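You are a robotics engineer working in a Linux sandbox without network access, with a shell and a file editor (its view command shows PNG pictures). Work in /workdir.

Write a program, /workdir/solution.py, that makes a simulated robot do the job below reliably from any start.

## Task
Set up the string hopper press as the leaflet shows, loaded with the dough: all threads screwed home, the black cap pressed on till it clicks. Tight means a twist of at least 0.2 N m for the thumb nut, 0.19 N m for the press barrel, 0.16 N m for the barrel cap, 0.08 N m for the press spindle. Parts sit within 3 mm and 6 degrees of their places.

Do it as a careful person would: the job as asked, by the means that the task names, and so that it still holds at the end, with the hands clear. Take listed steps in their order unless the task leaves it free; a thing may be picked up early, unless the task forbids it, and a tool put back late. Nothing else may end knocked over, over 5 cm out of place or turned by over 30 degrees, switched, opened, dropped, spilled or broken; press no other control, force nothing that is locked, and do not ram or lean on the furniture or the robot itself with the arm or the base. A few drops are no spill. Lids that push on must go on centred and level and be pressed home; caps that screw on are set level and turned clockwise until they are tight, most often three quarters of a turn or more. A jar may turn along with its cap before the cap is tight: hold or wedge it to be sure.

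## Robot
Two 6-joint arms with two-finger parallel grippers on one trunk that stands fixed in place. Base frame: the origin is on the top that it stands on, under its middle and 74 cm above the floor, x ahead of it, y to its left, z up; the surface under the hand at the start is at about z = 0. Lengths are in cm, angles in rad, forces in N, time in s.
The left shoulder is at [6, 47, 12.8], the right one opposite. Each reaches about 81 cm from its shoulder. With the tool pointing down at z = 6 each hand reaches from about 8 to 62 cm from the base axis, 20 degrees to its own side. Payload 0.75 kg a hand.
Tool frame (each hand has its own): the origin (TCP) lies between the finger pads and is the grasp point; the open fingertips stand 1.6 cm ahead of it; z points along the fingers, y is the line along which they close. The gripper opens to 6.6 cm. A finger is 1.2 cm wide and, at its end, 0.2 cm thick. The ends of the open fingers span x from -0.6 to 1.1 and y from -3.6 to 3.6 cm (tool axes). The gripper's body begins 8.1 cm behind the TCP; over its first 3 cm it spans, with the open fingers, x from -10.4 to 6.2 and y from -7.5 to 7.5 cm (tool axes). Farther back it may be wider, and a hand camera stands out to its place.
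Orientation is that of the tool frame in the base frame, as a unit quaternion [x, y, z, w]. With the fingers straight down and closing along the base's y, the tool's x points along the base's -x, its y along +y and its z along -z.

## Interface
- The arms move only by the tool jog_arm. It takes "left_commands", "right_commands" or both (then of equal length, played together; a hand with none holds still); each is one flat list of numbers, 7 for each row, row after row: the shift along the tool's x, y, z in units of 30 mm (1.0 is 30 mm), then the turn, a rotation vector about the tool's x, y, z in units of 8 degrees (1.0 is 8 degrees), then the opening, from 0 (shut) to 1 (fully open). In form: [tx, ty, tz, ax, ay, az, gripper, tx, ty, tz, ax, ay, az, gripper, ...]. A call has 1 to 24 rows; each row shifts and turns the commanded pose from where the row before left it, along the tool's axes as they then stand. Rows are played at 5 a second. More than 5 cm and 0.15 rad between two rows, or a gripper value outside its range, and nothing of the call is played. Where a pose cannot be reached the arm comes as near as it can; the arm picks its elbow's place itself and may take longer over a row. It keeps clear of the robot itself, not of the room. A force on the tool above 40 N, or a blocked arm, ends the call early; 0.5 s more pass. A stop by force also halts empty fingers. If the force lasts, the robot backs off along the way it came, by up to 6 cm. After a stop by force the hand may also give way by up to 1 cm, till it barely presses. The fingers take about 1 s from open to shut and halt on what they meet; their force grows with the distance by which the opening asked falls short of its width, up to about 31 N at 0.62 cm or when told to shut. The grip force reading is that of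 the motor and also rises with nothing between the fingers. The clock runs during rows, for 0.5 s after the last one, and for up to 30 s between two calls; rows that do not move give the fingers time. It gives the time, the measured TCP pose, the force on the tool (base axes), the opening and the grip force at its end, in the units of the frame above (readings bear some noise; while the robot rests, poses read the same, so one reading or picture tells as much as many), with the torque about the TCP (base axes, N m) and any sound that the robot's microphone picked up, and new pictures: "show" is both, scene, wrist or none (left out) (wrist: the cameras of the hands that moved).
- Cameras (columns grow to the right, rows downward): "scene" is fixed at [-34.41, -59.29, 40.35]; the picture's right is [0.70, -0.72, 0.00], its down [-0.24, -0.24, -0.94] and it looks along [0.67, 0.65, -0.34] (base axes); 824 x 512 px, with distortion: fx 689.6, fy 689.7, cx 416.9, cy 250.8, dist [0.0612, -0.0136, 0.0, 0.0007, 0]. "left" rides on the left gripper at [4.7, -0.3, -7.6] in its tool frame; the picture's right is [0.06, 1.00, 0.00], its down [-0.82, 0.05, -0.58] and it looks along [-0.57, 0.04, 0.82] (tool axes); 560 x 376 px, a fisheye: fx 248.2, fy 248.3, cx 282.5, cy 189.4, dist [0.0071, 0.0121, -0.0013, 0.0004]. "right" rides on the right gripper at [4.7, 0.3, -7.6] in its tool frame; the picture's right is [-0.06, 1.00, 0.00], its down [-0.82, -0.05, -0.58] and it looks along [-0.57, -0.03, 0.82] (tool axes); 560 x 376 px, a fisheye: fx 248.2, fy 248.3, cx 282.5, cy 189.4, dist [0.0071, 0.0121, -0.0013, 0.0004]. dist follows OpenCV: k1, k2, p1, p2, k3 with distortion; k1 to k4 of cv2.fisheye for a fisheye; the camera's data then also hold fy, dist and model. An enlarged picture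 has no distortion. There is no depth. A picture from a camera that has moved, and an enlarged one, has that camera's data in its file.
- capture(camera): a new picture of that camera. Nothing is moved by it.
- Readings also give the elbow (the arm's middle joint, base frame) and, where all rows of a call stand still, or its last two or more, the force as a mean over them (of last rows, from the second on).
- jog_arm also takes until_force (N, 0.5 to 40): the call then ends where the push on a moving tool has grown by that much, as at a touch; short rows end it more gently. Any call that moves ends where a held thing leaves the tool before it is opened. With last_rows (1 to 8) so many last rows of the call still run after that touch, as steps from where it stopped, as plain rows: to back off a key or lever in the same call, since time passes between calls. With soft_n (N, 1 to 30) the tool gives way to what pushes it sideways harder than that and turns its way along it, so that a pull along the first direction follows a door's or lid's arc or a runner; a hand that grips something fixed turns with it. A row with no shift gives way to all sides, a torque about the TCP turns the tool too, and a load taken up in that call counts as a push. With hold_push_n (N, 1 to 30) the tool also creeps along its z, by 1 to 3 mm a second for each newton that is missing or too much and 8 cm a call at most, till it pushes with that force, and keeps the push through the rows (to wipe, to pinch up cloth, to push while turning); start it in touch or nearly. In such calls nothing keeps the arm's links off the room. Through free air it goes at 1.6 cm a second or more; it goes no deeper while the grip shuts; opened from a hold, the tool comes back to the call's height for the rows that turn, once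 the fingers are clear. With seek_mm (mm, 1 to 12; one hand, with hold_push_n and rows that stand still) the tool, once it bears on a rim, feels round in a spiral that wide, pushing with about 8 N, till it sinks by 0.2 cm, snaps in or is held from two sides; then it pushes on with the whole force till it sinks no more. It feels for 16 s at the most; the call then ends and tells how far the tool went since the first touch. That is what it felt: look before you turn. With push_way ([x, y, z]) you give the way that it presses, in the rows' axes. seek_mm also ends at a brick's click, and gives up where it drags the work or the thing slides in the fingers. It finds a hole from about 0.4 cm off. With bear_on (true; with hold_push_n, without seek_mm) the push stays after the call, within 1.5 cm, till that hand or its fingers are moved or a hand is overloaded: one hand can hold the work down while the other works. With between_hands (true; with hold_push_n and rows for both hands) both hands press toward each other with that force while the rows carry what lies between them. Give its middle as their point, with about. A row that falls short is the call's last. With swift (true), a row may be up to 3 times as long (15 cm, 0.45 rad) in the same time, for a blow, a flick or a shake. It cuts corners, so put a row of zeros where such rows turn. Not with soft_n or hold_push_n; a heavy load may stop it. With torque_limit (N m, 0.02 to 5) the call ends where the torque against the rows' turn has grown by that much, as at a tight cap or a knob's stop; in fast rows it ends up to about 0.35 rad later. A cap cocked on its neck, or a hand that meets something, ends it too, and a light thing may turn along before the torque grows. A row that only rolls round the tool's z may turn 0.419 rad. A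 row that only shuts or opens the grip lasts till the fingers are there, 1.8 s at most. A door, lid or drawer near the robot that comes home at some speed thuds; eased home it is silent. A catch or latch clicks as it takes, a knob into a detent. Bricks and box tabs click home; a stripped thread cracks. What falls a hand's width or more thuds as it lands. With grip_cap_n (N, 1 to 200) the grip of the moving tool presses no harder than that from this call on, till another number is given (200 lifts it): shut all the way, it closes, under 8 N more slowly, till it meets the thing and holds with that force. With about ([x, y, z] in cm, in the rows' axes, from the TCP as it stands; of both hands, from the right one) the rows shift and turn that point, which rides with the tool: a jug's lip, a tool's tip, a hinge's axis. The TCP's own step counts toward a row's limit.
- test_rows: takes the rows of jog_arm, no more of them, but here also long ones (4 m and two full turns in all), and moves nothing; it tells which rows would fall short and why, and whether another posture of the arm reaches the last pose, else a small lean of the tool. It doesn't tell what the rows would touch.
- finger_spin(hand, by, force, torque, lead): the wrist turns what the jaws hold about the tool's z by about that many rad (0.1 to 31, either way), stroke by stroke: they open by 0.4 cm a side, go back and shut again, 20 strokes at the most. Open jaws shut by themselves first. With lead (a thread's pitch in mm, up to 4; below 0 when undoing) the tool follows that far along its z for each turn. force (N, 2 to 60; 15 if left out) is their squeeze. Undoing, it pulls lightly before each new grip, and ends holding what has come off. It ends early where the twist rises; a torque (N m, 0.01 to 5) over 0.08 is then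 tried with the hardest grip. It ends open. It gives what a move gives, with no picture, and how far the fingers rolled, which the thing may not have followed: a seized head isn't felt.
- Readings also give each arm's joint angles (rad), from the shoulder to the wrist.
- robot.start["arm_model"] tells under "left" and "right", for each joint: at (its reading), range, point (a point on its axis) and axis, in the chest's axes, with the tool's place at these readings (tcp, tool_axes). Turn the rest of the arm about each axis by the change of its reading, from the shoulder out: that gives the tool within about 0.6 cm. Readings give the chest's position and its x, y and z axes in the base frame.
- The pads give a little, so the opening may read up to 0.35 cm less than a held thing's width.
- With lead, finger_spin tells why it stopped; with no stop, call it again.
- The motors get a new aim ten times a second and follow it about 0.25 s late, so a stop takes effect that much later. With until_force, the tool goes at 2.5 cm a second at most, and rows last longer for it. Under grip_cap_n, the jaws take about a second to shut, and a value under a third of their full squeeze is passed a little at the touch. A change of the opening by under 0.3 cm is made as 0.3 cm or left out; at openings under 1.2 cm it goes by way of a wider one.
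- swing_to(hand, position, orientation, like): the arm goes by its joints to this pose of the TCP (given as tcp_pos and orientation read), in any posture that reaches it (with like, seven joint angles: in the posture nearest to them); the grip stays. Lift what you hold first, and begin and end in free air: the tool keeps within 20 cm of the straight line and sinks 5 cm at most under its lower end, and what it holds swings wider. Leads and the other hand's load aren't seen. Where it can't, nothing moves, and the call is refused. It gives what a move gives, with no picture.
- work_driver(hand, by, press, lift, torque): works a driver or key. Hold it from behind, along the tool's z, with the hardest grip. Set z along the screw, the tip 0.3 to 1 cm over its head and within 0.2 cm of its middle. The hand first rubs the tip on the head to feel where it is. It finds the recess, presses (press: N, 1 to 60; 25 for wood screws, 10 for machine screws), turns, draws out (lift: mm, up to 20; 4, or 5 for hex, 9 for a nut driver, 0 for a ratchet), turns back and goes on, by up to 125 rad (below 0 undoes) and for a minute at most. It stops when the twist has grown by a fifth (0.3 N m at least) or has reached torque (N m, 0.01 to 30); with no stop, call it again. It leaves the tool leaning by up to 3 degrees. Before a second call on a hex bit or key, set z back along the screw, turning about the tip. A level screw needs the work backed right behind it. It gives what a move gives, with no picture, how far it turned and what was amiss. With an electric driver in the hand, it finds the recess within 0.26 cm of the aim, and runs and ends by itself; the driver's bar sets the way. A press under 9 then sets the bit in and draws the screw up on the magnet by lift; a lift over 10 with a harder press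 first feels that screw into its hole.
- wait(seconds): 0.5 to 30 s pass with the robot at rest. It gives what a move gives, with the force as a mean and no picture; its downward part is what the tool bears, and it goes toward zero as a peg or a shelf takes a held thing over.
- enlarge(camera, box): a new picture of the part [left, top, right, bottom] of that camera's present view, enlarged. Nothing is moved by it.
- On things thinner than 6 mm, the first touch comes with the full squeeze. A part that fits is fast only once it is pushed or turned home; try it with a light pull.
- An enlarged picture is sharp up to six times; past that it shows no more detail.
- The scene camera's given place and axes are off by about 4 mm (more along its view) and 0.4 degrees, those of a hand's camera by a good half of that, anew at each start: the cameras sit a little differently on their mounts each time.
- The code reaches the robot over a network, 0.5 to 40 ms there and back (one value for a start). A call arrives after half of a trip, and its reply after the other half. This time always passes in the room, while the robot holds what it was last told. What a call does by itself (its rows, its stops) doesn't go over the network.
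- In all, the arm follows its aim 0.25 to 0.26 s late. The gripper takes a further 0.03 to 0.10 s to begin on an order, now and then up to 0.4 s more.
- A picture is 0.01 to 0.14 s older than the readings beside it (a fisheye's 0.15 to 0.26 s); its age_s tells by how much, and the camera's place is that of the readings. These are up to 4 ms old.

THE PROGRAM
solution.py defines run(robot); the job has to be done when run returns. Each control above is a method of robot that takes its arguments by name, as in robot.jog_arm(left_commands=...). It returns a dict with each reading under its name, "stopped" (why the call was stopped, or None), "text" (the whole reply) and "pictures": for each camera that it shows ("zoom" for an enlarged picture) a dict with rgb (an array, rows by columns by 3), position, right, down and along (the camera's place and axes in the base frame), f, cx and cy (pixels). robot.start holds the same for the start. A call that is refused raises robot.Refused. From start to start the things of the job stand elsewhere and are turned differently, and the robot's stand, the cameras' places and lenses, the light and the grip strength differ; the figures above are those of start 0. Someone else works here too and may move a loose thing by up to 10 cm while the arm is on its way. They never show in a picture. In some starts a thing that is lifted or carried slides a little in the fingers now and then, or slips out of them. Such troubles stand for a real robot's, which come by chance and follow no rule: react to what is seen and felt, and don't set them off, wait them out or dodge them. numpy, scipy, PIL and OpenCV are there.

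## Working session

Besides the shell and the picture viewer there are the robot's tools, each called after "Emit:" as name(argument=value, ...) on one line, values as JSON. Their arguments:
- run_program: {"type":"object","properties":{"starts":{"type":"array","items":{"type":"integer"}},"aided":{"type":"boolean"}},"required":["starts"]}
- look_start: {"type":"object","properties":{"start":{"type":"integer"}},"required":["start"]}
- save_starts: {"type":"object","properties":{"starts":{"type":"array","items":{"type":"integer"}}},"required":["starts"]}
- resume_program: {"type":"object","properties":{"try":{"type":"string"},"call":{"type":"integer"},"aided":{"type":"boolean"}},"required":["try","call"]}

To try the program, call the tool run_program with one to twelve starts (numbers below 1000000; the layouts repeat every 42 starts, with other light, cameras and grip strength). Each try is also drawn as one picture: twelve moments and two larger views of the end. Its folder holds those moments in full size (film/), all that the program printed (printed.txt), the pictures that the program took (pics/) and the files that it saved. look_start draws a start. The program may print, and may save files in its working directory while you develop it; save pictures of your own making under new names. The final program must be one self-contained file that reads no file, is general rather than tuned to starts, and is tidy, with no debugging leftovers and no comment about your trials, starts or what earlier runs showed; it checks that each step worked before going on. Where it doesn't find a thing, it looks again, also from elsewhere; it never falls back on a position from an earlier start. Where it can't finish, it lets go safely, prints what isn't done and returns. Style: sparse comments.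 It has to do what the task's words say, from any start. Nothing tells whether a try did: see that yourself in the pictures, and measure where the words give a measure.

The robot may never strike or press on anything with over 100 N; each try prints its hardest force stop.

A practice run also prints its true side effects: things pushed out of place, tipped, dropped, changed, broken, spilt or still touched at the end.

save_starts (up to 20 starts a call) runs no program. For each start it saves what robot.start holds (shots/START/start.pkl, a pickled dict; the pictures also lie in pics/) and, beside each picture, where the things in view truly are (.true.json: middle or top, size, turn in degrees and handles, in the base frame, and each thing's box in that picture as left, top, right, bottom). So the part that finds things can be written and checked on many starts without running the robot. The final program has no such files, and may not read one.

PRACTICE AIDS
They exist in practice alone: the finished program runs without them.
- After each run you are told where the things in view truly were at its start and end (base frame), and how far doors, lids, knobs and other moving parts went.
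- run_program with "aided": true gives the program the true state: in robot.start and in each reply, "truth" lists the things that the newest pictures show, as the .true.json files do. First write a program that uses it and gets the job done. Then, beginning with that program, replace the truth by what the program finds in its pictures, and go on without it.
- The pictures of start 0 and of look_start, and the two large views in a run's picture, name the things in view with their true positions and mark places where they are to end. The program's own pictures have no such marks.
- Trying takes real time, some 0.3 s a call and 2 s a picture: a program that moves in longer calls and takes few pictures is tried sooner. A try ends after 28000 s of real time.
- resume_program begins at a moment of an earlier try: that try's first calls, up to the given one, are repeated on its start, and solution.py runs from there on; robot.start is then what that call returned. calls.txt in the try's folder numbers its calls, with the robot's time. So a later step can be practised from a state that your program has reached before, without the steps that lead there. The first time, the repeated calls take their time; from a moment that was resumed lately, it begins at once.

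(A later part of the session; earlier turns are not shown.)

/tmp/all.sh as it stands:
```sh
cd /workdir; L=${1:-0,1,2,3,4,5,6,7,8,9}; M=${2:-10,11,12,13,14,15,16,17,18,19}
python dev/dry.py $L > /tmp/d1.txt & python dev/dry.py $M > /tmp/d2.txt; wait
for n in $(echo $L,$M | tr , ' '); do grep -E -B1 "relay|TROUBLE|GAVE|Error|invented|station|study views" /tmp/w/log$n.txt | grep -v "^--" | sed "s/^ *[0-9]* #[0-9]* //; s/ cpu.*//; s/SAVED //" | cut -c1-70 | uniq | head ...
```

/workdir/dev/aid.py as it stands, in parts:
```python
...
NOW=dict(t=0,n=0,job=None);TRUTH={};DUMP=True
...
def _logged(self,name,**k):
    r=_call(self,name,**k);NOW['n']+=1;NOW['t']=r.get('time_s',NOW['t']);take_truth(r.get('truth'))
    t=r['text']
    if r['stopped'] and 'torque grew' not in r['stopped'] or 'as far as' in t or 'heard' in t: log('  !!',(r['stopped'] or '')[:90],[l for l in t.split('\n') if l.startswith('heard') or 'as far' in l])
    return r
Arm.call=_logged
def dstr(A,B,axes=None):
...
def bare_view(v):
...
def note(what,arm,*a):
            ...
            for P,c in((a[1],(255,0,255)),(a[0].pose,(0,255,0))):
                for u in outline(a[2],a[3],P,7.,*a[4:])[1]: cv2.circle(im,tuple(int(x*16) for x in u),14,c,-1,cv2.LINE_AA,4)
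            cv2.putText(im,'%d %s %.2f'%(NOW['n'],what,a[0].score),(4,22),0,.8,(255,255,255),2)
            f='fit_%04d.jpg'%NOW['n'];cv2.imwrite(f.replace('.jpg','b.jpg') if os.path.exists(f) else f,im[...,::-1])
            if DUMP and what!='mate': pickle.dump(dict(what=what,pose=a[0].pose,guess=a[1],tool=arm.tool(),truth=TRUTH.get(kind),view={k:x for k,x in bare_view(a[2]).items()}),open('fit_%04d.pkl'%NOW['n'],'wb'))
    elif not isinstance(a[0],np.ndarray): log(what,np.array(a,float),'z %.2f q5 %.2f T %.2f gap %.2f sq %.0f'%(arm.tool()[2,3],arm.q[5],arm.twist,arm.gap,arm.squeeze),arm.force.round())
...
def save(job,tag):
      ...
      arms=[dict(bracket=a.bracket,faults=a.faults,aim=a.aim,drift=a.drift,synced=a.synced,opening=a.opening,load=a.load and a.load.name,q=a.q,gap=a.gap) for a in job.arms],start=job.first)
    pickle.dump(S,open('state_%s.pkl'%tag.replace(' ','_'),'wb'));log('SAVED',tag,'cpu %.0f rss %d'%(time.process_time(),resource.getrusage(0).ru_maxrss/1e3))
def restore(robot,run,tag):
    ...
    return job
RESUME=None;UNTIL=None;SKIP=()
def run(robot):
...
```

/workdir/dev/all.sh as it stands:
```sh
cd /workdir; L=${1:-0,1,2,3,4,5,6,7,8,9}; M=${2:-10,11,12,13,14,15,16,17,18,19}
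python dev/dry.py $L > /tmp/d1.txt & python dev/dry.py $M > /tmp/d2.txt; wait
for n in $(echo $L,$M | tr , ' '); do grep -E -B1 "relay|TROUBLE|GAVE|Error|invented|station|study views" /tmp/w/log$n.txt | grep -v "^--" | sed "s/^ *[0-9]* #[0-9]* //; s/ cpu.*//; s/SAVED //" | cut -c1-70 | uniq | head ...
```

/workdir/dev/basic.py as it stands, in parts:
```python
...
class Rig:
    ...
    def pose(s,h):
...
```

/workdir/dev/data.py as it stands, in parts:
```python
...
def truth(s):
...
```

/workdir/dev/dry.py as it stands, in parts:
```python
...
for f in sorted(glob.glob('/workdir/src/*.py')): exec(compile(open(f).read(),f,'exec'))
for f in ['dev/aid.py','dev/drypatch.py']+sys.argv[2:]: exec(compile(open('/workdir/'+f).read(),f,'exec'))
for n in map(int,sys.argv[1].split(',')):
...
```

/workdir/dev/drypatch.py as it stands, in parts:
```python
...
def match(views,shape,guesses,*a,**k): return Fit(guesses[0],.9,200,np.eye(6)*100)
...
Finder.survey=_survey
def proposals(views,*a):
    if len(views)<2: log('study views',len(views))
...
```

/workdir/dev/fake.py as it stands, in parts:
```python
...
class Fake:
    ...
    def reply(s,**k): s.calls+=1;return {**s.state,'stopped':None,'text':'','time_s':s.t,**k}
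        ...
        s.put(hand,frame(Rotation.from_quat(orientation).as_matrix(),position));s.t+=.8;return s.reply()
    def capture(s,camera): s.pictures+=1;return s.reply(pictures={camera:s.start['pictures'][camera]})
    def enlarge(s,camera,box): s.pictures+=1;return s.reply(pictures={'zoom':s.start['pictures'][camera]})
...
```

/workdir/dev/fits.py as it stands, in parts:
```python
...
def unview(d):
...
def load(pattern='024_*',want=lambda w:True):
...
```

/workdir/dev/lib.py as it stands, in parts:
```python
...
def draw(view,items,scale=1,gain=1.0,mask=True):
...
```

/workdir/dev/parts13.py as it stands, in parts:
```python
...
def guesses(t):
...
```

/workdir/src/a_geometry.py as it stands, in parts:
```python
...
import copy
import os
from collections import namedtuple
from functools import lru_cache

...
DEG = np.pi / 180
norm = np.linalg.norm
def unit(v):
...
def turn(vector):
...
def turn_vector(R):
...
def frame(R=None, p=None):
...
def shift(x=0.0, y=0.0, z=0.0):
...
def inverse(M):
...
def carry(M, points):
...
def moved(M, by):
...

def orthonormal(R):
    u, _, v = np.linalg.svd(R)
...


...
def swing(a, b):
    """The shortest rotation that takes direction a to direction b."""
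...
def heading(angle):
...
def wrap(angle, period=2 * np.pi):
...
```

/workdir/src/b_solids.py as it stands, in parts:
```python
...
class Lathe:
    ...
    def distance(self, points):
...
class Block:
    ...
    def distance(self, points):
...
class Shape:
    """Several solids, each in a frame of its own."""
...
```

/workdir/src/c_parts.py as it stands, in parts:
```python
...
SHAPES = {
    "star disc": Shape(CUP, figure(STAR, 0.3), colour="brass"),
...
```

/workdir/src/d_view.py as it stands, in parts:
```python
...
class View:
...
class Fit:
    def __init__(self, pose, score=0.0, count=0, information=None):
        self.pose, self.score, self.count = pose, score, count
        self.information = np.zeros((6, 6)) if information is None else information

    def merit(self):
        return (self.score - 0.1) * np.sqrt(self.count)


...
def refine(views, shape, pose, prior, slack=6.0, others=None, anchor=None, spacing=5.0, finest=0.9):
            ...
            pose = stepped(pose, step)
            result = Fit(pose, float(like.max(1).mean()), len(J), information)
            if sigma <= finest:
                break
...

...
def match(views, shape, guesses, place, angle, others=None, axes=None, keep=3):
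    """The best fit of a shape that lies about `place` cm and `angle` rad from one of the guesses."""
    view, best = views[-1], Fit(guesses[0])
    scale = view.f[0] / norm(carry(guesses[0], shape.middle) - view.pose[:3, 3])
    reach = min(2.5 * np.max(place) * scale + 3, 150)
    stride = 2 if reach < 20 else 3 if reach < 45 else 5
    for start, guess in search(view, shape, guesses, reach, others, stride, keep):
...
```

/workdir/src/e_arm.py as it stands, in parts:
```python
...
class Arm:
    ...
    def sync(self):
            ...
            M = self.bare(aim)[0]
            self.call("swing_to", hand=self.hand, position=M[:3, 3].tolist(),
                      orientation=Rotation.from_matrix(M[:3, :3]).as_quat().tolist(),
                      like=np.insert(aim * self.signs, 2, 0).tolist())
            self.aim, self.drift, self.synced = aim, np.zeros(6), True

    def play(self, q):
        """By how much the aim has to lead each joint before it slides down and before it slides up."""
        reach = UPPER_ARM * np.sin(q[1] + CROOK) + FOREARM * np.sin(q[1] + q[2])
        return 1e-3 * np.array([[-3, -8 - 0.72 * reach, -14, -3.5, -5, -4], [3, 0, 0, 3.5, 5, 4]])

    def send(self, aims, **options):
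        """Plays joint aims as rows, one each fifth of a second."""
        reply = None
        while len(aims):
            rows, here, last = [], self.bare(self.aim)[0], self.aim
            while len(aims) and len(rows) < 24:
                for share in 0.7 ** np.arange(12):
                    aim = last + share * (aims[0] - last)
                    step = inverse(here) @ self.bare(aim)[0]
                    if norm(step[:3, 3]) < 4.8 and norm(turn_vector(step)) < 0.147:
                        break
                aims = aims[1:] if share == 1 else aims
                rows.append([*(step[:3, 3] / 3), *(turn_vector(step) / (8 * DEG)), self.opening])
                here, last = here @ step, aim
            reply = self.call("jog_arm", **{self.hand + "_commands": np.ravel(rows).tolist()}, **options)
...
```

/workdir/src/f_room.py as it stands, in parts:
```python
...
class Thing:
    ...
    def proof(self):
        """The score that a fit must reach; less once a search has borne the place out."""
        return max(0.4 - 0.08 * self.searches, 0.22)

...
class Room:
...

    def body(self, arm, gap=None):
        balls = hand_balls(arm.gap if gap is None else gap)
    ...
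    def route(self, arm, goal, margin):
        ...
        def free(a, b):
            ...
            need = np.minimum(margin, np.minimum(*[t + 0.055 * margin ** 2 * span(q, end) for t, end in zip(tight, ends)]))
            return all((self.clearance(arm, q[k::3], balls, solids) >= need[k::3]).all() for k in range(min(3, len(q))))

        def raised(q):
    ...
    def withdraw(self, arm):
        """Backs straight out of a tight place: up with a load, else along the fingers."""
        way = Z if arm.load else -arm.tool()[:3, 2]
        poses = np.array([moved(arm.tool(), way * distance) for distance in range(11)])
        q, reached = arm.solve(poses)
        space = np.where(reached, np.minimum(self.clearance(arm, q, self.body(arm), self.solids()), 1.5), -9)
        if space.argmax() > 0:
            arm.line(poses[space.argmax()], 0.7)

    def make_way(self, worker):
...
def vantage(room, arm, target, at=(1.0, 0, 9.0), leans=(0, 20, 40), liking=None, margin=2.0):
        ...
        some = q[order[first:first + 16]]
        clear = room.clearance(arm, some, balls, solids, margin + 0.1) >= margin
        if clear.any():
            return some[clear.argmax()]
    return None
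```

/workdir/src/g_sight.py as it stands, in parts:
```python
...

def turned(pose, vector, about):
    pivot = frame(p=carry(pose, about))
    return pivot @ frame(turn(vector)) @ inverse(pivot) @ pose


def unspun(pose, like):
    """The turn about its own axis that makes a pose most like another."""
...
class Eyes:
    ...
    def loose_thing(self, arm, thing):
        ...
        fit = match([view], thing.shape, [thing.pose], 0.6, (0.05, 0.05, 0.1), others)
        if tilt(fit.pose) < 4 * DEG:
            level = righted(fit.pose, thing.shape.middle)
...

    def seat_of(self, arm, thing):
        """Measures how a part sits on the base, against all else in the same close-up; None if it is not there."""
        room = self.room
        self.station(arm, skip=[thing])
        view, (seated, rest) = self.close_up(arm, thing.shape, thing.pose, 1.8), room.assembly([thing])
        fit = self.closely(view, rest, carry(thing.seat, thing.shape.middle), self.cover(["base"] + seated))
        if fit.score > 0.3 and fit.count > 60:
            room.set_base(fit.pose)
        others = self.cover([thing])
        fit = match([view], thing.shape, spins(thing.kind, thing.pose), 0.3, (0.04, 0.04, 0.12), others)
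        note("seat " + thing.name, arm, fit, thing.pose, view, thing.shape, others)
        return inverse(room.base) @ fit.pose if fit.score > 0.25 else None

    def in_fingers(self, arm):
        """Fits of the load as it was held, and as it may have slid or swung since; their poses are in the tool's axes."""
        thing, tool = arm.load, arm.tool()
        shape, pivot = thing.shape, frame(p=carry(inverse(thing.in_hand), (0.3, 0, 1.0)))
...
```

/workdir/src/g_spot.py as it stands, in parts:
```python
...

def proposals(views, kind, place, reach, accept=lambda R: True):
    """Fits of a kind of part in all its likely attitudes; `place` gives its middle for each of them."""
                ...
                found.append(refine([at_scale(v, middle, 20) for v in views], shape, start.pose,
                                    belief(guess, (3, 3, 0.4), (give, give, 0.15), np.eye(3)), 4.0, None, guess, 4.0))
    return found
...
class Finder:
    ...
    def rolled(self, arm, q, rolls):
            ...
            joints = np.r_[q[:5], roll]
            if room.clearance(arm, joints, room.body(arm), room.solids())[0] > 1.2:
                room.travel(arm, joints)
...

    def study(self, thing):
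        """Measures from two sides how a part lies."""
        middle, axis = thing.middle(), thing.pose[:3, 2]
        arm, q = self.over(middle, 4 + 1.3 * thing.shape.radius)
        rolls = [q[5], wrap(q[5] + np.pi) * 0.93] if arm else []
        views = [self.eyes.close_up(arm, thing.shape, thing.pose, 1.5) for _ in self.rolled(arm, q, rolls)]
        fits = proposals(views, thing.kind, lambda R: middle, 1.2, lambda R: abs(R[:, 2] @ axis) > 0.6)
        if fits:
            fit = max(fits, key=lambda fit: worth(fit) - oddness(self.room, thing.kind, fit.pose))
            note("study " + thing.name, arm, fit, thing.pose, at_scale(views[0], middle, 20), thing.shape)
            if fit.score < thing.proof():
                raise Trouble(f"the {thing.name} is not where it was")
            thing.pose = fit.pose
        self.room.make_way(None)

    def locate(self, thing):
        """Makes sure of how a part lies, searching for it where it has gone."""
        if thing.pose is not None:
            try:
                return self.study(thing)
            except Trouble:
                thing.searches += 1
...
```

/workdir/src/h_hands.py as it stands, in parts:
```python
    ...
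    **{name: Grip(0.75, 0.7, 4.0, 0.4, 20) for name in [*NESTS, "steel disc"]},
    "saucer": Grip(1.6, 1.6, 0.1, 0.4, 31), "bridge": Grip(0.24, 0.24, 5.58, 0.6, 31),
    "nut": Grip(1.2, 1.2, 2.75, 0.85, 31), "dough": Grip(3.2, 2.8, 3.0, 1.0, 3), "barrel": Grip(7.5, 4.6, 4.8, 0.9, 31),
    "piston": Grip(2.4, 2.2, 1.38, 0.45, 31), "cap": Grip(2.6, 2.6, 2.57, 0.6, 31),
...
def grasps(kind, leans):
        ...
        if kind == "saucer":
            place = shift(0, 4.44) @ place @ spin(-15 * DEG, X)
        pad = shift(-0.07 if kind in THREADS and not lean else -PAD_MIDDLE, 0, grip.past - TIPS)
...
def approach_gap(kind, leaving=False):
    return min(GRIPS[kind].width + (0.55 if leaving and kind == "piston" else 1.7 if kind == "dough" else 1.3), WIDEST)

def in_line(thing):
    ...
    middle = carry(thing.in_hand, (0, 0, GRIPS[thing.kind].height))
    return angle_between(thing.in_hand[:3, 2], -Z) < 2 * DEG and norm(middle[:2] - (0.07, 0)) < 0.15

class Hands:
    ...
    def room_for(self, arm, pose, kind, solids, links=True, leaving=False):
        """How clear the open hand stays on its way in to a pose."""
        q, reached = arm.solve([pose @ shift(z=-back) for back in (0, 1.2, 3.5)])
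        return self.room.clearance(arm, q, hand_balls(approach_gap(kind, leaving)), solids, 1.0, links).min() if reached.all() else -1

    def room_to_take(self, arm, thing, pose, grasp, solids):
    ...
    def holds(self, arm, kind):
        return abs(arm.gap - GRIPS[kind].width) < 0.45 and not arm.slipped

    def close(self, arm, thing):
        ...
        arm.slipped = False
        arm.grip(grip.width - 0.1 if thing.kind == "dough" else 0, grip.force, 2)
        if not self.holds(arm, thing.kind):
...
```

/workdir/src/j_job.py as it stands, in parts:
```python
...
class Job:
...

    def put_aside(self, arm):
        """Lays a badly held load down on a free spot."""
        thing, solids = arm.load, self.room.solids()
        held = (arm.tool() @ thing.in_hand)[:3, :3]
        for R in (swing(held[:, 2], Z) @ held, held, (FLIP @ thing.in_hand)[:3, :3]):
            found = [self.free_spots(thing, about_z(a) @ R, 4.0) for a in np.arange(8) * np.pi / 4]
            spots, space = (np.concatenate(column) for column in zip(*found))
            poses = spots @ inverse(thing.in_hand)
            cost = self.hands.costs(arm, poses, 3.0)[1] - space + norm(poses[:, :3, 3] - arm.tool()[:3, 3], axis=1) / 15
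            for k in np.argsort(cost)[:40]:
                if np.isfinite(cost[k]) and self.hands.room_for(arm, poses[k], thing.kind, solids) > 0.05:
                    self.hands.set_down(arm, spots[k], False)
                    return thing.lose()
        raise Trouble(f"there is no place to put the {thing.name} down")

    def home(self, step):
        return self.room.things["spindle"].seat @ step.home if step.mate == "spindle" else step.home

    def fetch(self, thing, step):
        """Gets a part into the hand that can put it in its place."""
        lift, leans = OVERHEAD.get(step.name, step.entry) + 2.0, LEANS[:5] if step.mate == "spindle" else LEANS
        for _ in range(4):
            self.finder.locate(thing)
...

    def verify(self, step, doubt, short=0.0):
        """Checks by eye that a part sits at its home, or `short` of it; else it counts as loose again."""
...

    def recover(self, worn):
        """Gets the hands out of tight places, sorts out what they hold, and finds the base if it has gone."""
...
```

View /tmp/m.png

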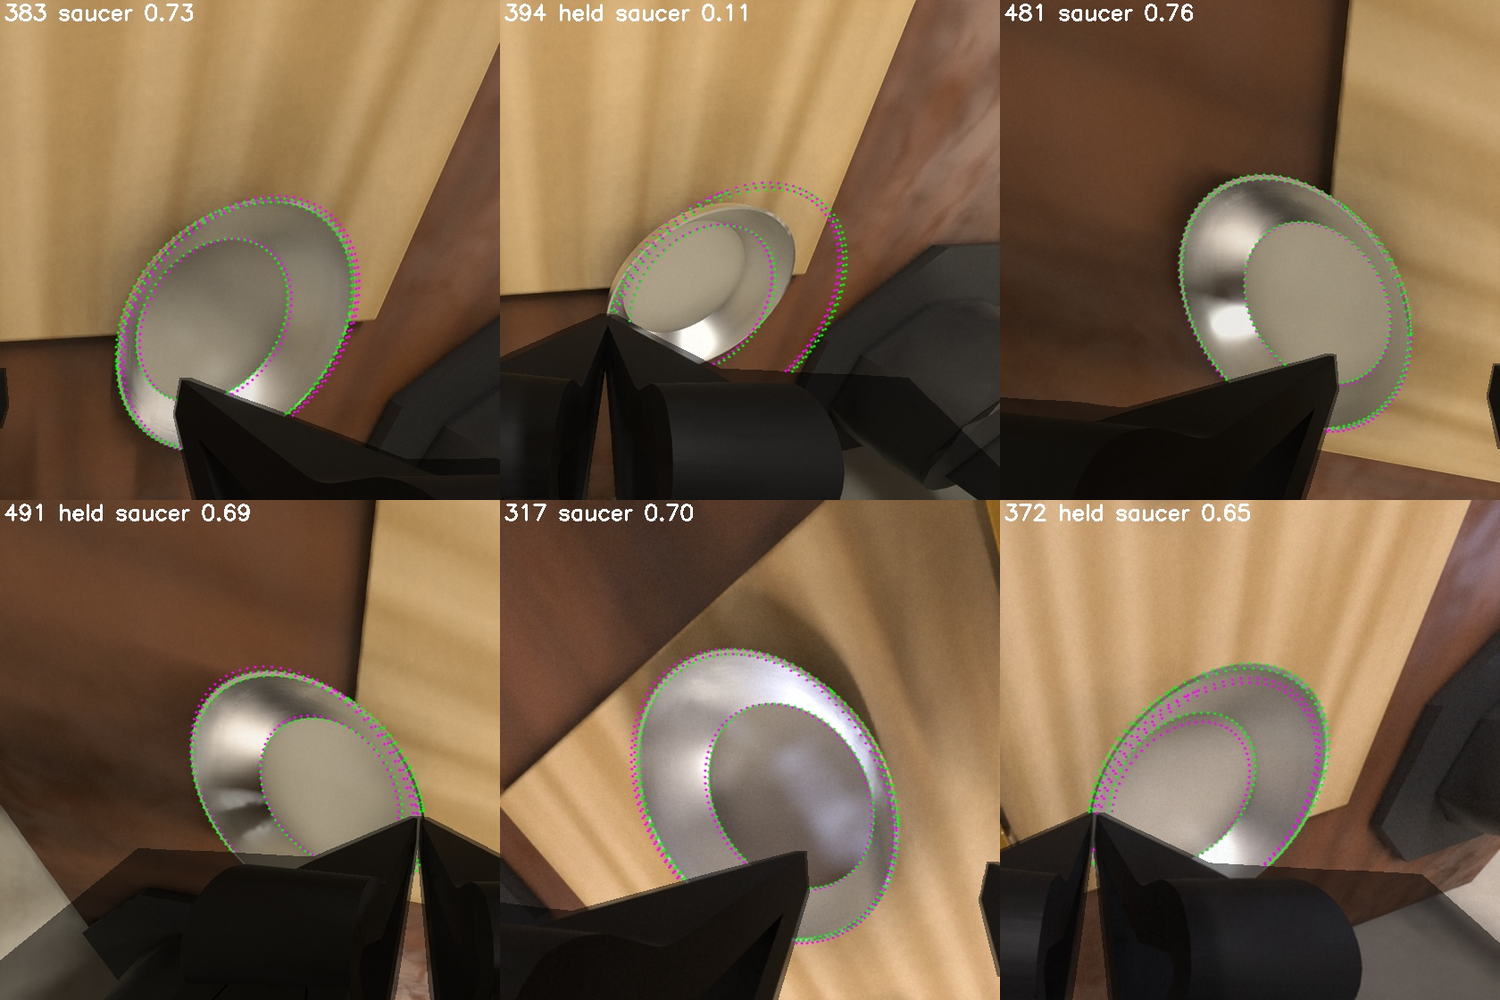

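```bash
cd /workdir && cp -r src /tmp/src_ctx7 && python - <<'E'
import re
def sub(f,a,b,n=1):
    t=open('src/'+f).read();assert t.count(a)>=1,(f,a);assert n==0 or t.count(a)==n,(f,a,t.count(a));open('src/'+f,'w').write(t.replace(a,b))
sub('a_geometry.py','import os\n','import os\nimport re\n')
sub('g_sight.py','''def turned(pose, vector, about):
    pivot = frame(p=carry(pose, about))
    return pivot @ frame(turn(vector)) @ inverse(pivot) @ pose


''','')
sub('a_geometry.py','def orthonormal(R):','''def turned(M, vector, about):
    pivot = frame(p=carry(M, about))
    return pivot @ frame(turn(vector)) @ inverse(pivot) @ M


def orthonormal(R):''')
sub('d_view.py','''    def __init__(self, pose, score=0.0, count=0, information=None):
        self.pose, self.score, self.count = pose, score, count
''','''    def __init__(self, pose, score=0.0, count=0, information=None, stray=0.0):
        self.pose, self.score, self.count, self.stray = pose, score, count, stray
''')
sub('d_view.py','''        return (self.score - 0.1) * np.sqrt(self.count)''','''        return (self.score - 0.1 - 0.004 * min(self.stray, 20)) * np.sqrt(self.count)''')
sub('d_view.py','''len(J), information)
''','''len(J), information, (off + step) @ prior @ (off + step))
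''')
sub('d_view.py','''    view, best = views[-1], Fit(guesses[0])
''','''    view, best = views[-1], Fit(guesses[0])
    if np.max(place) < 0.7:
        best = refine(views, shape, guesses[0], belief(guesses[0], place, angle, axes), 4.0, others)
''')
open('src/d_view.py','a').write('''

def polish(views, shape, fit, guess, place, angle, others=None):
    """Jolts a middling fit, which may have caught on neighbouring edges, in search of a better one near it."""
    prior = belief(guess, place, angle)
    for _ in range(3):
        first, R = fit, swing(Z, unit(carry(fit.pose, shape.middle) - views[-1].pose[:3, 3]))
        jolts = [(0.6 * R[:, 2], 0 * Z), (0 * Z, 0.5 * fit.pose[:3, 2])]
        jolts += [jolt for side in R.T[:2] for jolt in ((0.2 * side, 0 * Z), (0 * Z, 0.2 * side))]
        for by, vector in jolts:
            for sign in (1, -1) if fit.score < 0.62 else ():
                start = moved(turned(fit.pose, sign * vector, shape.middle), sign * by)
                other = refine(views, shape, start, prior, 4.0, others, guess)
                fit = other if other.merit() > 1.02 * fit.merit() else fit
        if fit is first:
            break
    return fit
''')
# arm
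sub('e_arm.py','''            self.call("swing_to", hand=self.hand, position=M[:3, 3].tolist(),
                      orientation=Rotation.from_matrix(M[:3, :3]).as_quat().tolist(),
                      like=np.insert(aim * self.signs, 2, 0).tolist())
            self.aim, self.drift, self.synced = aim, np.zeros(6), True
''','''            try:
                self.call("swing_to", hand=self.hand, position=M[:3, 3].tolist(),
                          orientation=Rotation.from_matrix(M[:3, :3]).as_quat().tolist(),
                          like=np.insert(aim * self.signs, 2, 0).tolist())
            except Trouble:
                return
            self.aim, self.drift, self.synced = aim, np.zeros(6), True

    def row(self, step):
        return [*(step[:3, 3] / 3), *(turn_vector(step) / (8 * DEG)), self.opening]

    def permits(self, path, stray):
        """Asks whether the robot would let the arm pass these joints, and stray by some cm from the last."""
        lead_in = np.linspace(self.aim, path[0], 6, endpoint=False)
        poses = list(self.bare(np.r_[lead_in, path])[0])
        poses += [moved(poses[-1], stray * way) for way in (X, Y, -X, -Y)]
        rows = [self.row(inverse(a) @ b) for a, b in zip(poses, poses[1:])]
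        text = self.call("test_rows", **{self.hand + "_commands": np.ravel(rows).tolist()})["text"]
        short = re.search(r"fall short: rows? ([\\d, ]+)", text)
        return not short or int(re.findall(r"\\d+", short[1])[-1]) < len(lead_in)
''')
sub('e_arm.py','''                rows.append([*(step[:3, 3] / 3), *(turn_vector(step) / (8 * DEG)), self.opening])
''','''                rows.append(self.row(step))
''')
# room
sub('f_room.py','''        return max(0.4 - 0.08 * self.searches, 0.22)''','''        return max((0.28 if self.kind in ("nut", "spindle") else 0.38) - 0.06 * self.searches, 0.2)''')
sub('f_room.py','''    def body(self, arm, gap=None):''','''    def allowed(self, arm, path, stray=0.0):
        """The robot keeps wide of its own body, so near it the robot is asked."""
        path = np.atleast_2d(path)
        points = np.concatenate([carry(M, np.r_[HAND_BALLS[:, :3], [Z]]) for M in arm.tool(path)])
        near = np.flatnonzero(self.trunk.distance(points, 7.5).reshape(len(path), -1).min(1) < 7.5)
        return not len(near) or arm.permits(path[near[::-1 - len(near) // 14][::-1]], stray)

    def body(self, arm, gap=None):''')
sub('f_room.py','''            return all((self.clearance(arm, q[k::3], balls, solids) >= need[k::3]).all() for k in range(min(3, len(q))))
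''','''            return (all((self.clearance(arm, q[k::3], balls, solids) >= need[k::3]).all() for k in range(min(3, len(q))))
                    and self.allowed(arm, q[1:]))
''')
sub('f_room.py','''        way = Z if arm.load else -arm.tool()[:3, 2]
        poses = np.array([moved(arm.tool(), way * distance) for distance in range(11)])
        q, reached = arm.solve(poses)
        space = np.where(reached, np.minimum(self.clearance(arm, q, self.body(arm), self.solids()), 1.5), -9)
        if space.argmax() > 0:
            arm.line(poses[space.argmax()], 0.7)
''','''        straight, out = Z if arm.load else -arm.tool()[:3, 2], heading(arm.q[0])
        for way in (straight, unit(straight + 0.5 * out), unit(Z + out)):
            poses = np.array([moved(arm.tool(), way * distance) for distance in range(11)])
            q, reached = arm.solve(poses)
            space = np.where(reached, np.minimum(self.clearance(arm, q, self.body(arm), self.solids()), 1.5), -9)
            if space.argmax() == 0 or self.allowed(arm, q[1:space.argmax() + 1]):
                break
        if space.argmax() > 0:
            arm.line(poses[space.argmax()], 0.7)
''')
sub('f_room.py','''        clear = room.clearance(arm, some, balls, solids, margin + 0.1) >= margin
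        if clear.any():
            return some[clear.argmax()]
''','''        for joints in some[room.clearance(arm, some, balls, solids, margin + 0.1) >= margin]:
            if room.allowed(arm, joints, 1.0):
                return joints
''')
sub('g_spot.py','''room.solids())[0] > 1.2:''','''room.solids())[0] > 1.2 and room.allowed(arm, joints, 1.0):''')
sub('h_hands.py','''        q, reached = arm.solve([pose @ shift(z=-back) for back in (0, 1.2, 3.5)])
        return self.room.clearance(arm, q, hand_balls(approach_gap(kind, leaving)), solids, 1.0, links).min() if reached.all() else -1
''','''        q, reached = arm.solve([pose @ shift(z=-back) for back in (3.5, 1.2, 0)])
        if not reached.all():
            return -1
        space = self.room.clearance(arm, q, hand_balls(approach_gap(kind, leaving)), solids, 1.0, links).min()
        if links and space > -0.25 and not (self.room.allowed(arm, q[:1], 0.7) and self.room.allowed(arm, q[1:], 0.7)):
            return -1
        return space
''')
sub('h_hands.py','"saucer": Grip(1.6, 1.6, 0.1, 0.4, 31)','"saucer": Grip(1.68, 1.68, 0.12, 0.4, 31)')
sub('h_hands.py','shift(0, 4.44)','shift(0, 4.46)')
sub('h_hands.py','Grip(3.2, 2.8, 3.0, 1.0, 3)','Grip(3.2, 2.8, 2.9, 1.0, 2.5)')
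sub('h_hands.py','1.7 if kind == "dough"','1.8 if kind == "dough"')
sub('h_hands.py','''        return abs(arm.gap - GRIPS[kind].width) < 0.45 and not arm.slipped''','''        return abs(arm.gap - GRIPS[kind].width) < {"saucer": 0.09, "dough": 0.6}.get(kind, 0.45) and not arm.slipped''')
sub('h_hands.py','arm.grip(grip.width - 0.1 if thing.kind == "dough" else 0, grip.force, 2)','arm.grip(0, grip.force, 2)')
sub('h_hands.py','< 2 * DEG and norm(middle[:2] - (0.07, 0)) < 0.15','< 3 * DEG and norm(middle[:2] - (0.07, 0)) < 0.3')
sub('g_sight.py','''        if tilt(fit.pose) < 4 * DEG:''','''        fit = polish([view], thing.shape, fit, thing.pose, 0.5, (0.1, 0.1, 1.0), others)
        if tilt(fit.pose) < 4 * DEG:''')
E
grep -n "grip r off\|grip l off" runs/024_start*/log.txt | grep "gap 0\.[0-4]" | cut -c1-120; cat runs/016_start*/log.txt runs/022*/log.txt | grep "gap 0\.[0-4]" | cut -c1-120 | head; grep "dough" -A3 runs/022*/log.txt | grep gap | cut -c1-150 | head
```

```text
runs/024_start0/log.txt:106:  556 #394 grip l off [ 0.02 -0.09  0.09] [-0.2 -0.1  0.1] gap 0.12 sq 30.5 F [ 5. -0. -0.]
runs/024_start1/log.txt:120:  559 #391 grip l off [ 0.27 -0.1   0.25] [ 0. -0.  0.] gap 0.00 sq 24.9 F [-5.  1. -1.]
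runs/024_start1/log.txt:136:  710 #488 grip l off [-0.02 -0.07 -0.  ] [ 0.1  0.  -0.3] gap 0.13 sq 32.7 F [-1.  1. -0.]
runs/024_start11/log.txt:102:  454 #321 grip l off [ 0.11  0.12 -0.01] [ 0.3 -0.1  0.2] gap 0.27 sq 32.8 F [ 3. -1. -0.]
runs/024_start11/log.txt:109:  521 #369 grip l off [0.08 0.04 0.09] [-0.1  0.1 -0.5] gap 0.12 sq 32.9 F [-1. -1. -0.]
runs/024_start9/log.txt:118:  542 #380 grip l off [-0.03  0.11 -0.18] [-0.1 -0.4 -0.1] gap 0.12 sq 21.8 F [ 7. -1.  0.]
  341 #238 grip l off [ 0.08 -0.11 -0.05] [-0.4 -0.7  0.2] gap 0.13 sq 23.0 F [ 6.1  -1.26  0.17]
  360 #254 sink l off [ 0.1   0.07 -0.11] [-0.3 -0.5  0. ] gap 0.13 sq 22.8 F [-0.8  4.7  6.7] 0.3
runs/022_start13/log.txt-  263 #181 grip r off [0.04 0.1  0.09] [-0.1 -0.2 -0.3] gap 2.76 sq 0.4 F [ 2.28  0.36 -0.26]
runs/022_start13/log.txt-  283 #198 sink r off [ 0.05  0.24 -0.17] [ 0.1  0.1 -0.2] gap 2.76 sq 4.3 F [0.7 1.3 5.2] 0.05
runs/022_start13/log.txt-  283 #199 sunk True xyz [18.91 -3.22 13.18] q5 -1.977 lead -0.002 T 0.00 gap 2.76 sq 4 [-3. -7. -3.]
runs/022_start13/log.txt-  306 #215 grip r off [-0.05 -0.05 -0.07] [ 0.1 -0.1 -0.3] gap 4.70 sq 29.7 F [5.33 3.96 0.17]
runs/022_start3/log.txt-  261 #184 grip r off [ 0.08 -0.02  0.21] [0.3 0.6 0. ] gap 2.75 sq 6.0 F [-2.36 -0.78 -0.86]
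runs/022_start3/log.txt-  276 #197 sink r off [ 0.03 -0.04 -0.2 ] [ 0.   0.3 -0.2] gap 2.72 sq 4.4 F [0.6 2.  5.8] 0.05
runs/022_start3/log.txt-  277 #198 sunk True xyz [21.13 -3.37 12.03] q5 0.063 lead 0.005 T -0.00 gap 2.72 sq 4 [0. 5. 1.]
runs/022_start3/log.txt-  302 #220 grip r off [ 0.06 -0.02 -0.01] [0.4 0.2 0. ] gap 4.73 sq 31.1 F [-2.56 -1.53 -0.47]
runs/022_start8/log.txt-  264 #176 grip r off [ 0.15 -0.09  0.14] [ 0.4  0.1 -0.2] gap 2.75 sq 0.7 F [-1.34 -1.06 -0.74]
runs/022_start8/log.txt-  281 #192 sink r off [ 0.01  0.08 -0.33] [ 0.3  0.  -0. ] gap 2.81 sq 3.1 F [ 2.9 14.2  5.5] 0.05
```

```bash
cd /workdir && cat > dev/sub.py <<'E'
def sub(f,a,b,n=1):
    f='/workdir/'+(f if '/' in f else 'src/'+f)
    t=open(f).read();assert t.count(a)>=1,(f,a);assert n==0 or t.count(a)==n,(f,a,t.count(a));open(f,'w').write(t.replace(a,b))
def between(f,a,b,new):
    "replace from the start of a up to (not including) b"
    f='/workdir/'+(f if '/' in f else 'src/'+f)
    t=open(f).read();assert t.count(a)==1,(f,a,t.count(a));i=t.index(a);j=t.index(b,i+1) if b else len(t);open(f,'w').write(t[:i]+new+t[j:])
E
python - <<'E'
import sys;sys.path.insert(0,'dev')
from sub import *
sub('h_hands.py','"saucer": Grip(1.68, 1.68, 0.12, 0.4, 31)','"saucer": Grip(1.68, 1.9, 0.12, 0.4, 31)')
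sub('h_hands.py','''< {"saucer": 0.09, "dough": 0.6}.get(kind, 0.45) and not arm.slipped''','''< (0.6 if kind == "dough" else 0.45) and arm.gap > 0.04 and not arm.slipped''')
between('g_sight.py','    def seat_of(','    def in_fingers(','''    def seat_of(self, arm, thing):
        """Fits a part that sits on the base, against all else in the same close-up; the pose is in the base's axes."""
        room = self.room
        self.station(arm, skip=[thing])
        view, (seated, rest) = self.close_up(arm, thing.shape, thing.pose, 1.8), room.assembly([thing])
        fit = self.closely(view, rest, carry(thing.seat, thing.shape.middle), self.cover(["base"] + seated))
        if fit.score > 0.3 and fit.count > 60:
            room.set_base(fit.pose)
        others = self.cover([thing])
        fit = match([view], thing.shape, spins(thing.kind, thing.pose), 0.2, (0.04, 0.04, 0.12), others)
        fit = polish([view], thing.shape, fit, thing.pose, 0.2, (0.06, 0.06, 1.0), others)
        note("seat " + thing.name, arm, fit, thing.pose, view, thing.shape, others)
        fit.pose = inverse(room.base) @ fit.pose
        return fit

''')
between('g_spot.py','    def study(','    def locate(','''    def study(self, thing):
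        """Measures from two sides how a part lies."""
        room, shape, middle, axis = self.room, thing.shape, thing.middle(), thing.pose[:3, 2]
        arm, q = self.over(middle, 4 + 1.3 * shape.radius)
        rolls = [q[5], wrap(q[5] + np.pi) * 0.93] if arm else []
        views = [self.eyes.close_up(arm, shape, thing.pose, 1.5) for _ in self.rolled(arm, q, rolls)]
        if views:
            small, others = [at_scale(view, middle, 20) for view in views], self.eyes.cover([thing])
            value = lambda fit: worth(fit) - oddness(room, thing.kind, fit.pose)
            fits = proposals(views, thing.kind, lambda R: middle, 1.2, lambda R: abs(R[:, 2] @ axis) > 0.6, others)
            fits = sorted(fits, key=value)[-2:] + [match(small, shape, [thing.pose], 0.5, 0.1, others)]
            fit = max((polish(small, shape, fit, fit.pose, 0.5, (0.15, 0.15, 1.0), others) for fit in fits), key=value)
            if tilt(fit.pose) < 4 * DEG:
                fit.pose = righted(fit.pose, shape.middle)
            note("study " + thing.name, arm, fit, thing.pose, small[0], shape, others, views)
            if fit.score < thing.proof():
                raise Trouble(f"the {thing.name} is not where it was")
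            thing.pose = fit.pose
        room.make_way(None)

''')
sub('g_spot.py','def proposals(views, kind, place, reach, accept=lambda R: True):','def proposals(views, kind, place, reach, accept=lambda R: True, others=None):')
sub('g_spot.py','np.eye(3)), 4.0, None, guess, 4.0))','np.eye(3)), 4.0, others, guess, 4.0))')
between('j_job.py','    def verify(','    def recover(','''    def misfit(self, step, home, seat):
        """How far a part is from sitting right, as a share of what is allowed."""
        thing = self.room.things[step.name]
        off, yaw = carry(inverse(home) @ seat, thing.shape.middle) - thing.shape.middle, turn_vector(unspun(home, seat))[2]
        yaw = wrap(yaw, 2 * np.pi / FOLDS[thing.kind]) if thing.kind in FOLDS and thing.kind != "spindle" else 0
        faults = (norm(off[:2]) / (0.25 if step.entry < 0.9 else 0.5), abs(off[2]) / (0.45 if step.entry > 0.9 else 0.3),
                  tilt(seat) / (4.5 * DEG), abs(yaw) / ((12 if thing.kind == "wheel" else 4) * DEG))
        note("verify", self.arms[0], np.array(faults), off)
        return max(faults)

    def verify(self, step, doubt, short=0.0):
        """Checks by eye that a part sits at its home, or `short` of it; else it counts as loose again."""
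        room, thing = self.room, self.room.things[step.name]
        home = self.home(step) @ shift(z=short)
        thing.seat = home @ unspun(home, thing.seat)
        room.set_base(room.base)
        seen = lambda fit: fit.score > 0.27
        right = lambda fit: seen(fit) and self.misfit(step, home, fit.pose) < 1 + 0.15 * doubt
        fits = [self.eyes.seat_of(arm, thing) for arm in self.arms if norm(arm.tool()[:3, 3] - thing.middle()) < 10]
        if not any(map(right, fits)):
            arm, q = self.finder.over(thing.middle(), thing.shape.radius + 4)
            rolls = wrap(q[5] + np.array([0, 2.1, -2.1])) * 0.93 if arm else []
            fits += [self.eyes.seat_of(arm, thing) for _ in self.finder.rolled(arm, q, sorted(rolls))]
        fit = max(fits, key=lambda fit: fit.score + 0.05 * right(fit), default=Fit(home))
        if right(fit) or thing.tight and not seen(fit):
            thing.seat = home @ unspun(home, fit.pose)
            return room.set_base(room.base)
        thing.pose, thing.tight = room.base @ (fit.pose if seen(fit) else home), False
        thing.seat = inverse(room.base) @ thing.pose if thing.turns > 1 else None
        raise Trouble(f"the {thing.name} does not sit right")

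''')
between('j_job.py','    def put_aside(','    def home(','''    def put_aside(self, arm):
        """Lays a badly held load down on a free spot."""
        thing, solids = arm.load, self.room.solids()
        held = (arm.tool() @ thing.in_hand)[:3, :3]
        for drop in (0, 0.5, 1.2):
            for R in (swing(held[:, 2], Z) @ held, held, (FLIP @ thing.in_hand)[:3, :3]):
                found = [self.free_spots(thing, about_z(a) @ R, 4.0) for a in np.arange(8) * np.pi / 4]
                spots, space = (np.concatenate(column) for column in zip(*found))
                spots[:, 2, 3] += drop
                poses = spots @ inverse(thing.in_hand)
                cost = self.hands.costs(arm, poses, 3.0)[1] - space + norm(poses[:, :3, 3] - arm.tool()[:3, 3], axis=1) / 15
                for k in np.argsort(cost)[:40]:
                    if np.isfinite(cost[k]) and self.hands.room_for(arm, poses[k], thing.kind, solids) > 0.05:
                        return self.hands.set_down(arm, spots[k], False)
        raise Trouble(f"there is no place to put the {thing.name} down")

''')
sub('j_job.py','''        lift, leans = OVERHEAD.get(step.name, step.entry) + 2.0, LEANS[:5] if step.mate == "spindle" else LEANS
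''','''        lift = OVERHEAD.get(step.name, step.entry) + 2.0
        leans = LEANS[:1] if thing.kind == "nut" else LEANS[:5] if step.mate == "spindle" else LEANS
''')
sub('dev/aid.py',"outline(a[2],a[3],P,7.,*a[4:])","outline(a[2],a[3],P,7.,*a[4:5])")
sub('dev/aid.py',"view={k:x for k,x in bare_view(a[2]).items()})","view=bare_view(a[2]),views=[bare_view(v) for v in a[5]] if len(a)>5 else None)")
sub('dev/aid.py',"    t=r['text']\n","    t=r['text']\n    if NOW['t']-NOW.setdefault('t0',NOW['t'])>CAP: raise RuntimeError('time cap')\n    if name=='test_rows': NOW['tests']=NOW.get('tests',0)+1\n")
sub('dev/aid.py',"RESUME=None;","CAP=2700;RESUME=None;")
sub('dev/aid.py',"'cpu %.0f rss %d'%(time.process_time(),","'tests',NOW.get('tests'),'cpu %.0f rss %d'%(time.process_time(),")
sub('dev/fake.py',"    def capture(","    def test_rows(s,**k): return s.reply(text='every row is in reach')\n    def capture(")
sub('dev/drypatch.py',"def proposals(views,*a):","def polish(views,shape,fit,*a): return fit\nCAP=1e9\ndef proposals(views,*a):")
E
time bash dev/all.sh; cat /tmp/d1.txt /tmp/d2.txt
```

```text
1: second nut tests 483|relay l [36.  0.  0.] [0. 0. 1.]
4: second nut tests 1150|relay l [36.  0.  0.] [0. 0. 1.]|black cap tests 1187|TROUBLE no arm can take the black cap|GAVE UP no arm can take the black cap
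6: second nut tests 1501|relay l [38.  0.  0.] [0. 0. 1.]
8: second nut tests 1773|relay l [40. 18.  0.] [0. 0. 1.]
9: barrel tests 2010|relay r [ 33.87 -38.31   2.93] [ 0.5  -0.86 -0.06]|spindle tests 2018|relay r [37.96 -5.54  0.62] [0.49 0.85 0.17]
12: black cap tests 523|relay r [  8.81 -14.     1.  ] [-1.  0.  0.]|relay r [  8. -14.   0.] [0. 0. 1.]
14: second nut tests 1508|relay l [42. 18.  0.] [0. 0. 1.]
15: spindle tests 1698|TROUBLE no arm can take the spindle|GAVE UP no arm can take the spindle
18: black cap tests 2415|study views 1
19: first nut tests 2497|relay l [26. 40.  0.] [0. 0. 1.]
start 0 sim 987 calls 950 pics 178 cpu 6.3
start 1 sim 1019 calls 1058 pics 185 cpu 9.4
start 2 sim 1019 calls 1002 pics 185 cpu 6.9
start 3 sim 954 calls 850 pics 173 cpu 6.2
gave up black cap
start 4 sim 1104 calls 1023 pics 189 cpu 33.8
start 5 sim 989 calls 960 pics 178 cpu 6.5
start 6 sim 992 calls 834 pics 183 cpu 7.4
start 7 sim 960 calls 757 pics 181 cpu 6.8
start 8 sim 1048 calls 972 pics 188 cpu 8.0
start 9 sim 1089 calls 1038 pics 193 cpu 9.1
start 10 sim 988 calls 979 pics 180 cpu 7.1
start 11 sim 953 calls 858 pics 178 cpu 6.6
start 12 sim 1099 calls 1399 pics 193 cpu 13.0
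start 13 sim 931 calls 980 pics 173 cpu 6.0
start 14 sim 1061 calls 1019 pics 190 cpu 8.2
gave up spindle
start 15 sim 971 calls 851 pics 164 cpu 75.6
start 16 sim 1016 calls 1004 pics 180 cpu 6.7
start 17 sim 947 calls 950 pics 171 cpu 6.6
start 18 sim 1006 calls 913 pics 182 cpu 6.7
start 19 sim 971 calls 974 pics 181 cpu 6.6
real	2m23.815s
user	4m0.209s
sys	0m2.180s
```

```bash
cd /workdir && ls runs/023_start4/*.pkl runs/023_start15/*.pkl runs/024_start15/state*.pkl | head -20; grep -h "found" runs/023_start4/log.txt | cut -c1-120 | head -20; grep -h "found spindle" runs/02[34]_start15/log.txt; python - <<'E'
import sys;sys.path.insert(0,'/workdir/dev')
from lib import *
for n,name in((4,'wheel cap'),(15,'press spindle')):
    print([ (t['name'],t['centre'],t['tilt'],t['yaw']) for t in truth(n) if t['name']==name])
E
```

```text
runs/024_start15/state_base.pkl
runs/024_start15/state_ribbon_disc.pkl
runs/024_start15/state_star_disc.pkl
  188 #149 found spindle 1.04 [ 42. -29.   2.] ERR [-0.3  -0.27  0.19] tilt 82/81
[('wheel cap', [43.1, -17.5, 1.0], 90, 174.0)]
[('press spindle', [42.0, -28.7, 2.2], 81, -144.0)]ls: cannot access 'runs/023_start4/*.pkl': No such file or directory
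ls: cannot access 'runs/023_start15/*.pkl': No such file or directory
```

Emit:
look_start(start=15)

```text
time_s: 0.0
left_tcp_pos: [28.97, 1.7, 21.73]
left_orientation: [0.001, 1.0, 0.006, -0.004]
left_ft_force: [0.0, 0.0, 0.5]
left_torque: [0.0, -0.01, -0.01]
left_finger_gap: 6.59
left_finger_force: 0.2
left_joint angles: [1.101, 0.613, 0.0, 0.696, 0.0, 1.847, 1.1]
left_elbow: [16.01, 27.28, 33.91]
right_tcp_pos: [31.28, -27.85, 29.06]
right_orientation: [-0.001, 1.0, -0.004, -0.003]
right_ft_force: [0.4, 0.0, -0.3]
right_torque: [-0.02, 0.03, 0.03]
right_finger_gap: 6.59
right_finger_force: 0.1
right_joint angles: [0.649, -0.117, 0.0, 1.494, 0.0, 1.773, 0.648]
right_elbow: [8.0, -45.49, 43.3]
chest position: [-0.0, 0.02, 12.81]
chest axes: [[1.0, 0.0004, 0.0], [-0.0004, 1.0, 0.0], [0.0, 0.0, 1.0]]
pictures: runs/026_start15/pics/000_scene.png, runs/026_start15/pics/000_right.png, runs/026_start15/pics/000_left.png
```

View /workdir/runs/026_start15/pics/000_right.png

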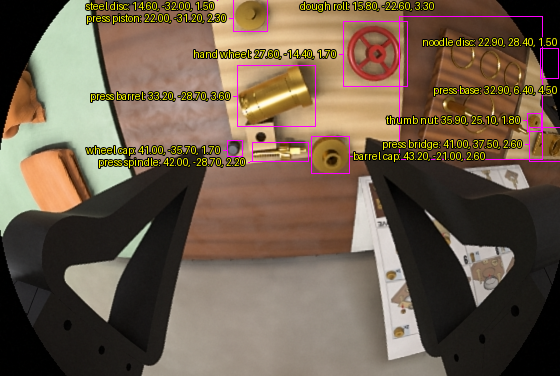

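```bash
cd /workdir && cat > /tmp/t2.py <<'E'
import sys;sys.path.insert(0,'/workdir/dev')
from fits import *
S=pickle.load(open('/workdir/runs/024_start15/state_base.pkl','rb'))
P=S['things']['spindle']['pose'];print(P,S['anchor'][:3,3],carry(S['anchor'],[STAND.low,STAND.high]))
for n,t in S['things'].items(): print(n,t['pose'][:3,3].round(1),t['pose'][:3,2].round(2))
L=pickle.load(open(sorted(glob.glob('/workdir/runs/024_start15/looks*.pkl'))[0],'rb'))
ims=[]
for w,p,v in L['looks']:
    if norm(p[1][:2]-(42,-28.7))<5:
        v=unview(v);ims.append(cv2.resize(draw(v,[(SHAPES['spindle'],P),(Shape(STAND),S['anchor'])],mask=False),(560,560)))
Image.fromarray(np.hstack(ims[:3])).save('/tmp/m.png')
E
python /tmp/t2.py
```

```text
[[  0.973   0.22   -0.066  41.974]
 [  0.032   0.152   0.988 -33.06 ]
 [  0.227  -0.964   0.141   1.809]
 [  0.      0.      0.      1.   ]] [-6.3    1.528  0.001] [[ 35.024 -33.155   0.901]
 [ 39.335 -29.278   3.151]]
star disc [ 8.  23.1 -0. ] [0. 0. 1.]
ribbon disc [ 3.7 29.8  0.2] [ 0.01 -0.    1.  ]
noodle disc [23.2 28.5  1. ] [-0.  0.  1.]
saucer [26.2 48.4  0.9] [0.   0.24 0.97]
bridge [41.4 37.3  1.8] [ 0. -0.  1.]
first nut [32.4 30.8  0.6] [0.01 0.   1.  ]
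second nut [36.3 24.8  0.7] [0.01 0.   1.  ]
steel disc [ 14.3 -31.9   0.9] [-0.    0.01  1.  ]
dough [ 15.6 -22.5   0.8] [ 0.02 -0.    1.  ]
barrel [ 31.6 -24.8   3.7] [ 0.32 -0.94 -0.06]
piston [ 21.7 -31.2   1. ] [-0.    0.01  1.  ]
cap [ 43.1 -21.3   0.9] [-0.  0.  1.]
spindle [ 42.  -33.1   1.8] [-0.07  0.99  0.14]
wheel [ 27.7 -14.5   0.7] [-0.01  0.01  1.  ]
black cap [ 40.9 -36.1   0.6] [-0.  0.  1.]
```

View /tmp/m.png

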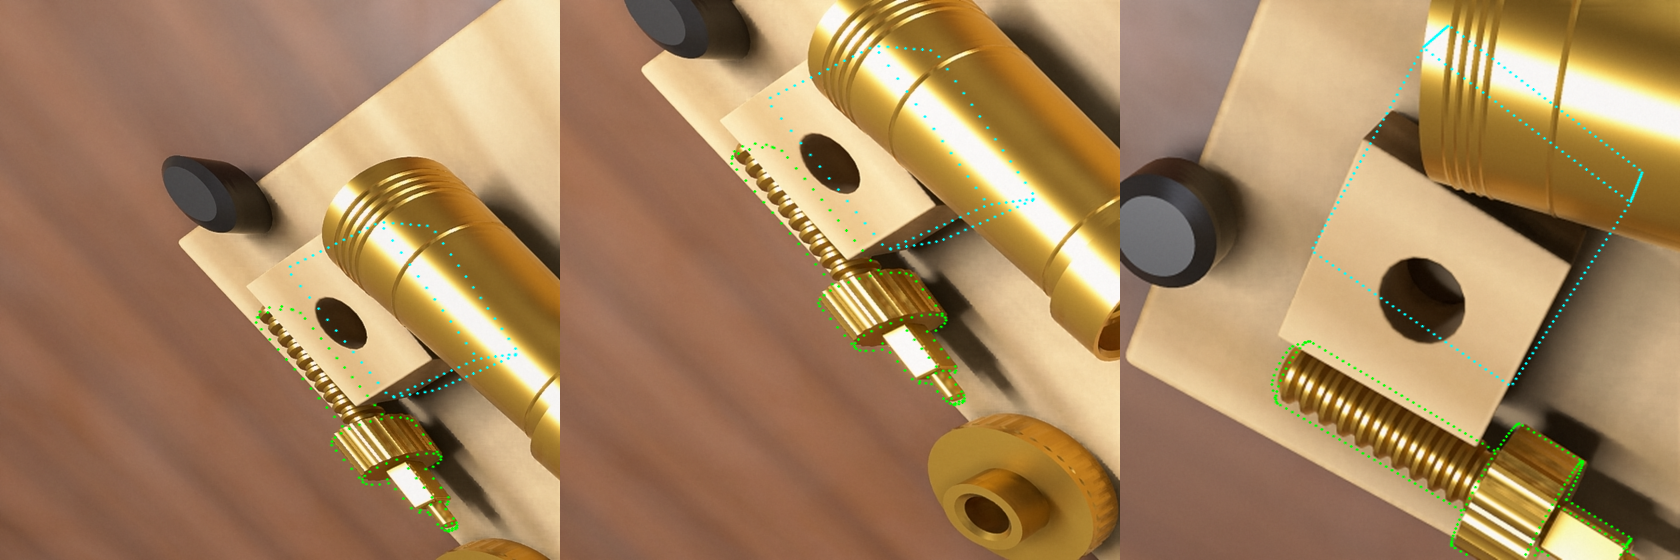

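```bash
cd /workdir && grep -h "anchor" runs/02[34]_start*/log.txt | cut -c1-150; cat > /tmp/t3.py <<'E'
import sys;sys.path.insert(0,'/workdir/dev')
from fits import *
ims=[]
for run in sys.argv[1:]:
    L=pickle.load(open(sorted(glob.glob(f'/workdir/runs/{run}/looks*.pkl'))[0],'rb'))
    W=[unview(w) for w in L['wides'].values()]
    for tgt in ((35,-22),(35,33)):
        v=min(W,key=lambda v:norm(v.project(carry(L['anchor'],(*tgt,0)))-(280,130)))
        ims.append(draw(v,[(Shape(*FURNITURE.pieces[:5]),L['anchor'])],1.5,mask=False))
Image.fromarray(np.vstack([np.hstack(ims[i:i+2]) for i in range(0,len(ims),2)])).save('/tmp/m.png')
E
python /tmp/t3.py 024_start15 024_start0
```

```text
  200 #158 anchor [ 0.11 -0.22] yaw -1.3 bridge [[46.0, 37.5, 2.6]] lost []
  232 #159 anchor [ 0.18 -0.25] yaw -1.2 bridge [[46.0, 37.5, 2.6]] lost []
  234 #158 anchor [  0.49 -11.06] yaw 1.6 bridge [[46.0, 27.5, 2.6]] lost []
  220 #151 anchor [ 0.01 -0.3 ] yaw -0.2 bridge [[46.0, 37.5, 2.6]] lost []
  221 #150 anchor [-6.3   1.53] yaw -3.0 bridge [[41.0, 37.5, 2.6]] lost []
  230 #149 anchor [  0.05 -10.57] yaw 0.1 bridge [[46.0, 27.5, 2.6]] lost []
  222 #154 anchor [-0.64 -0.43] yaw -0.7 bridge [[46.0, 37.5, 2.6]] lost []
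```

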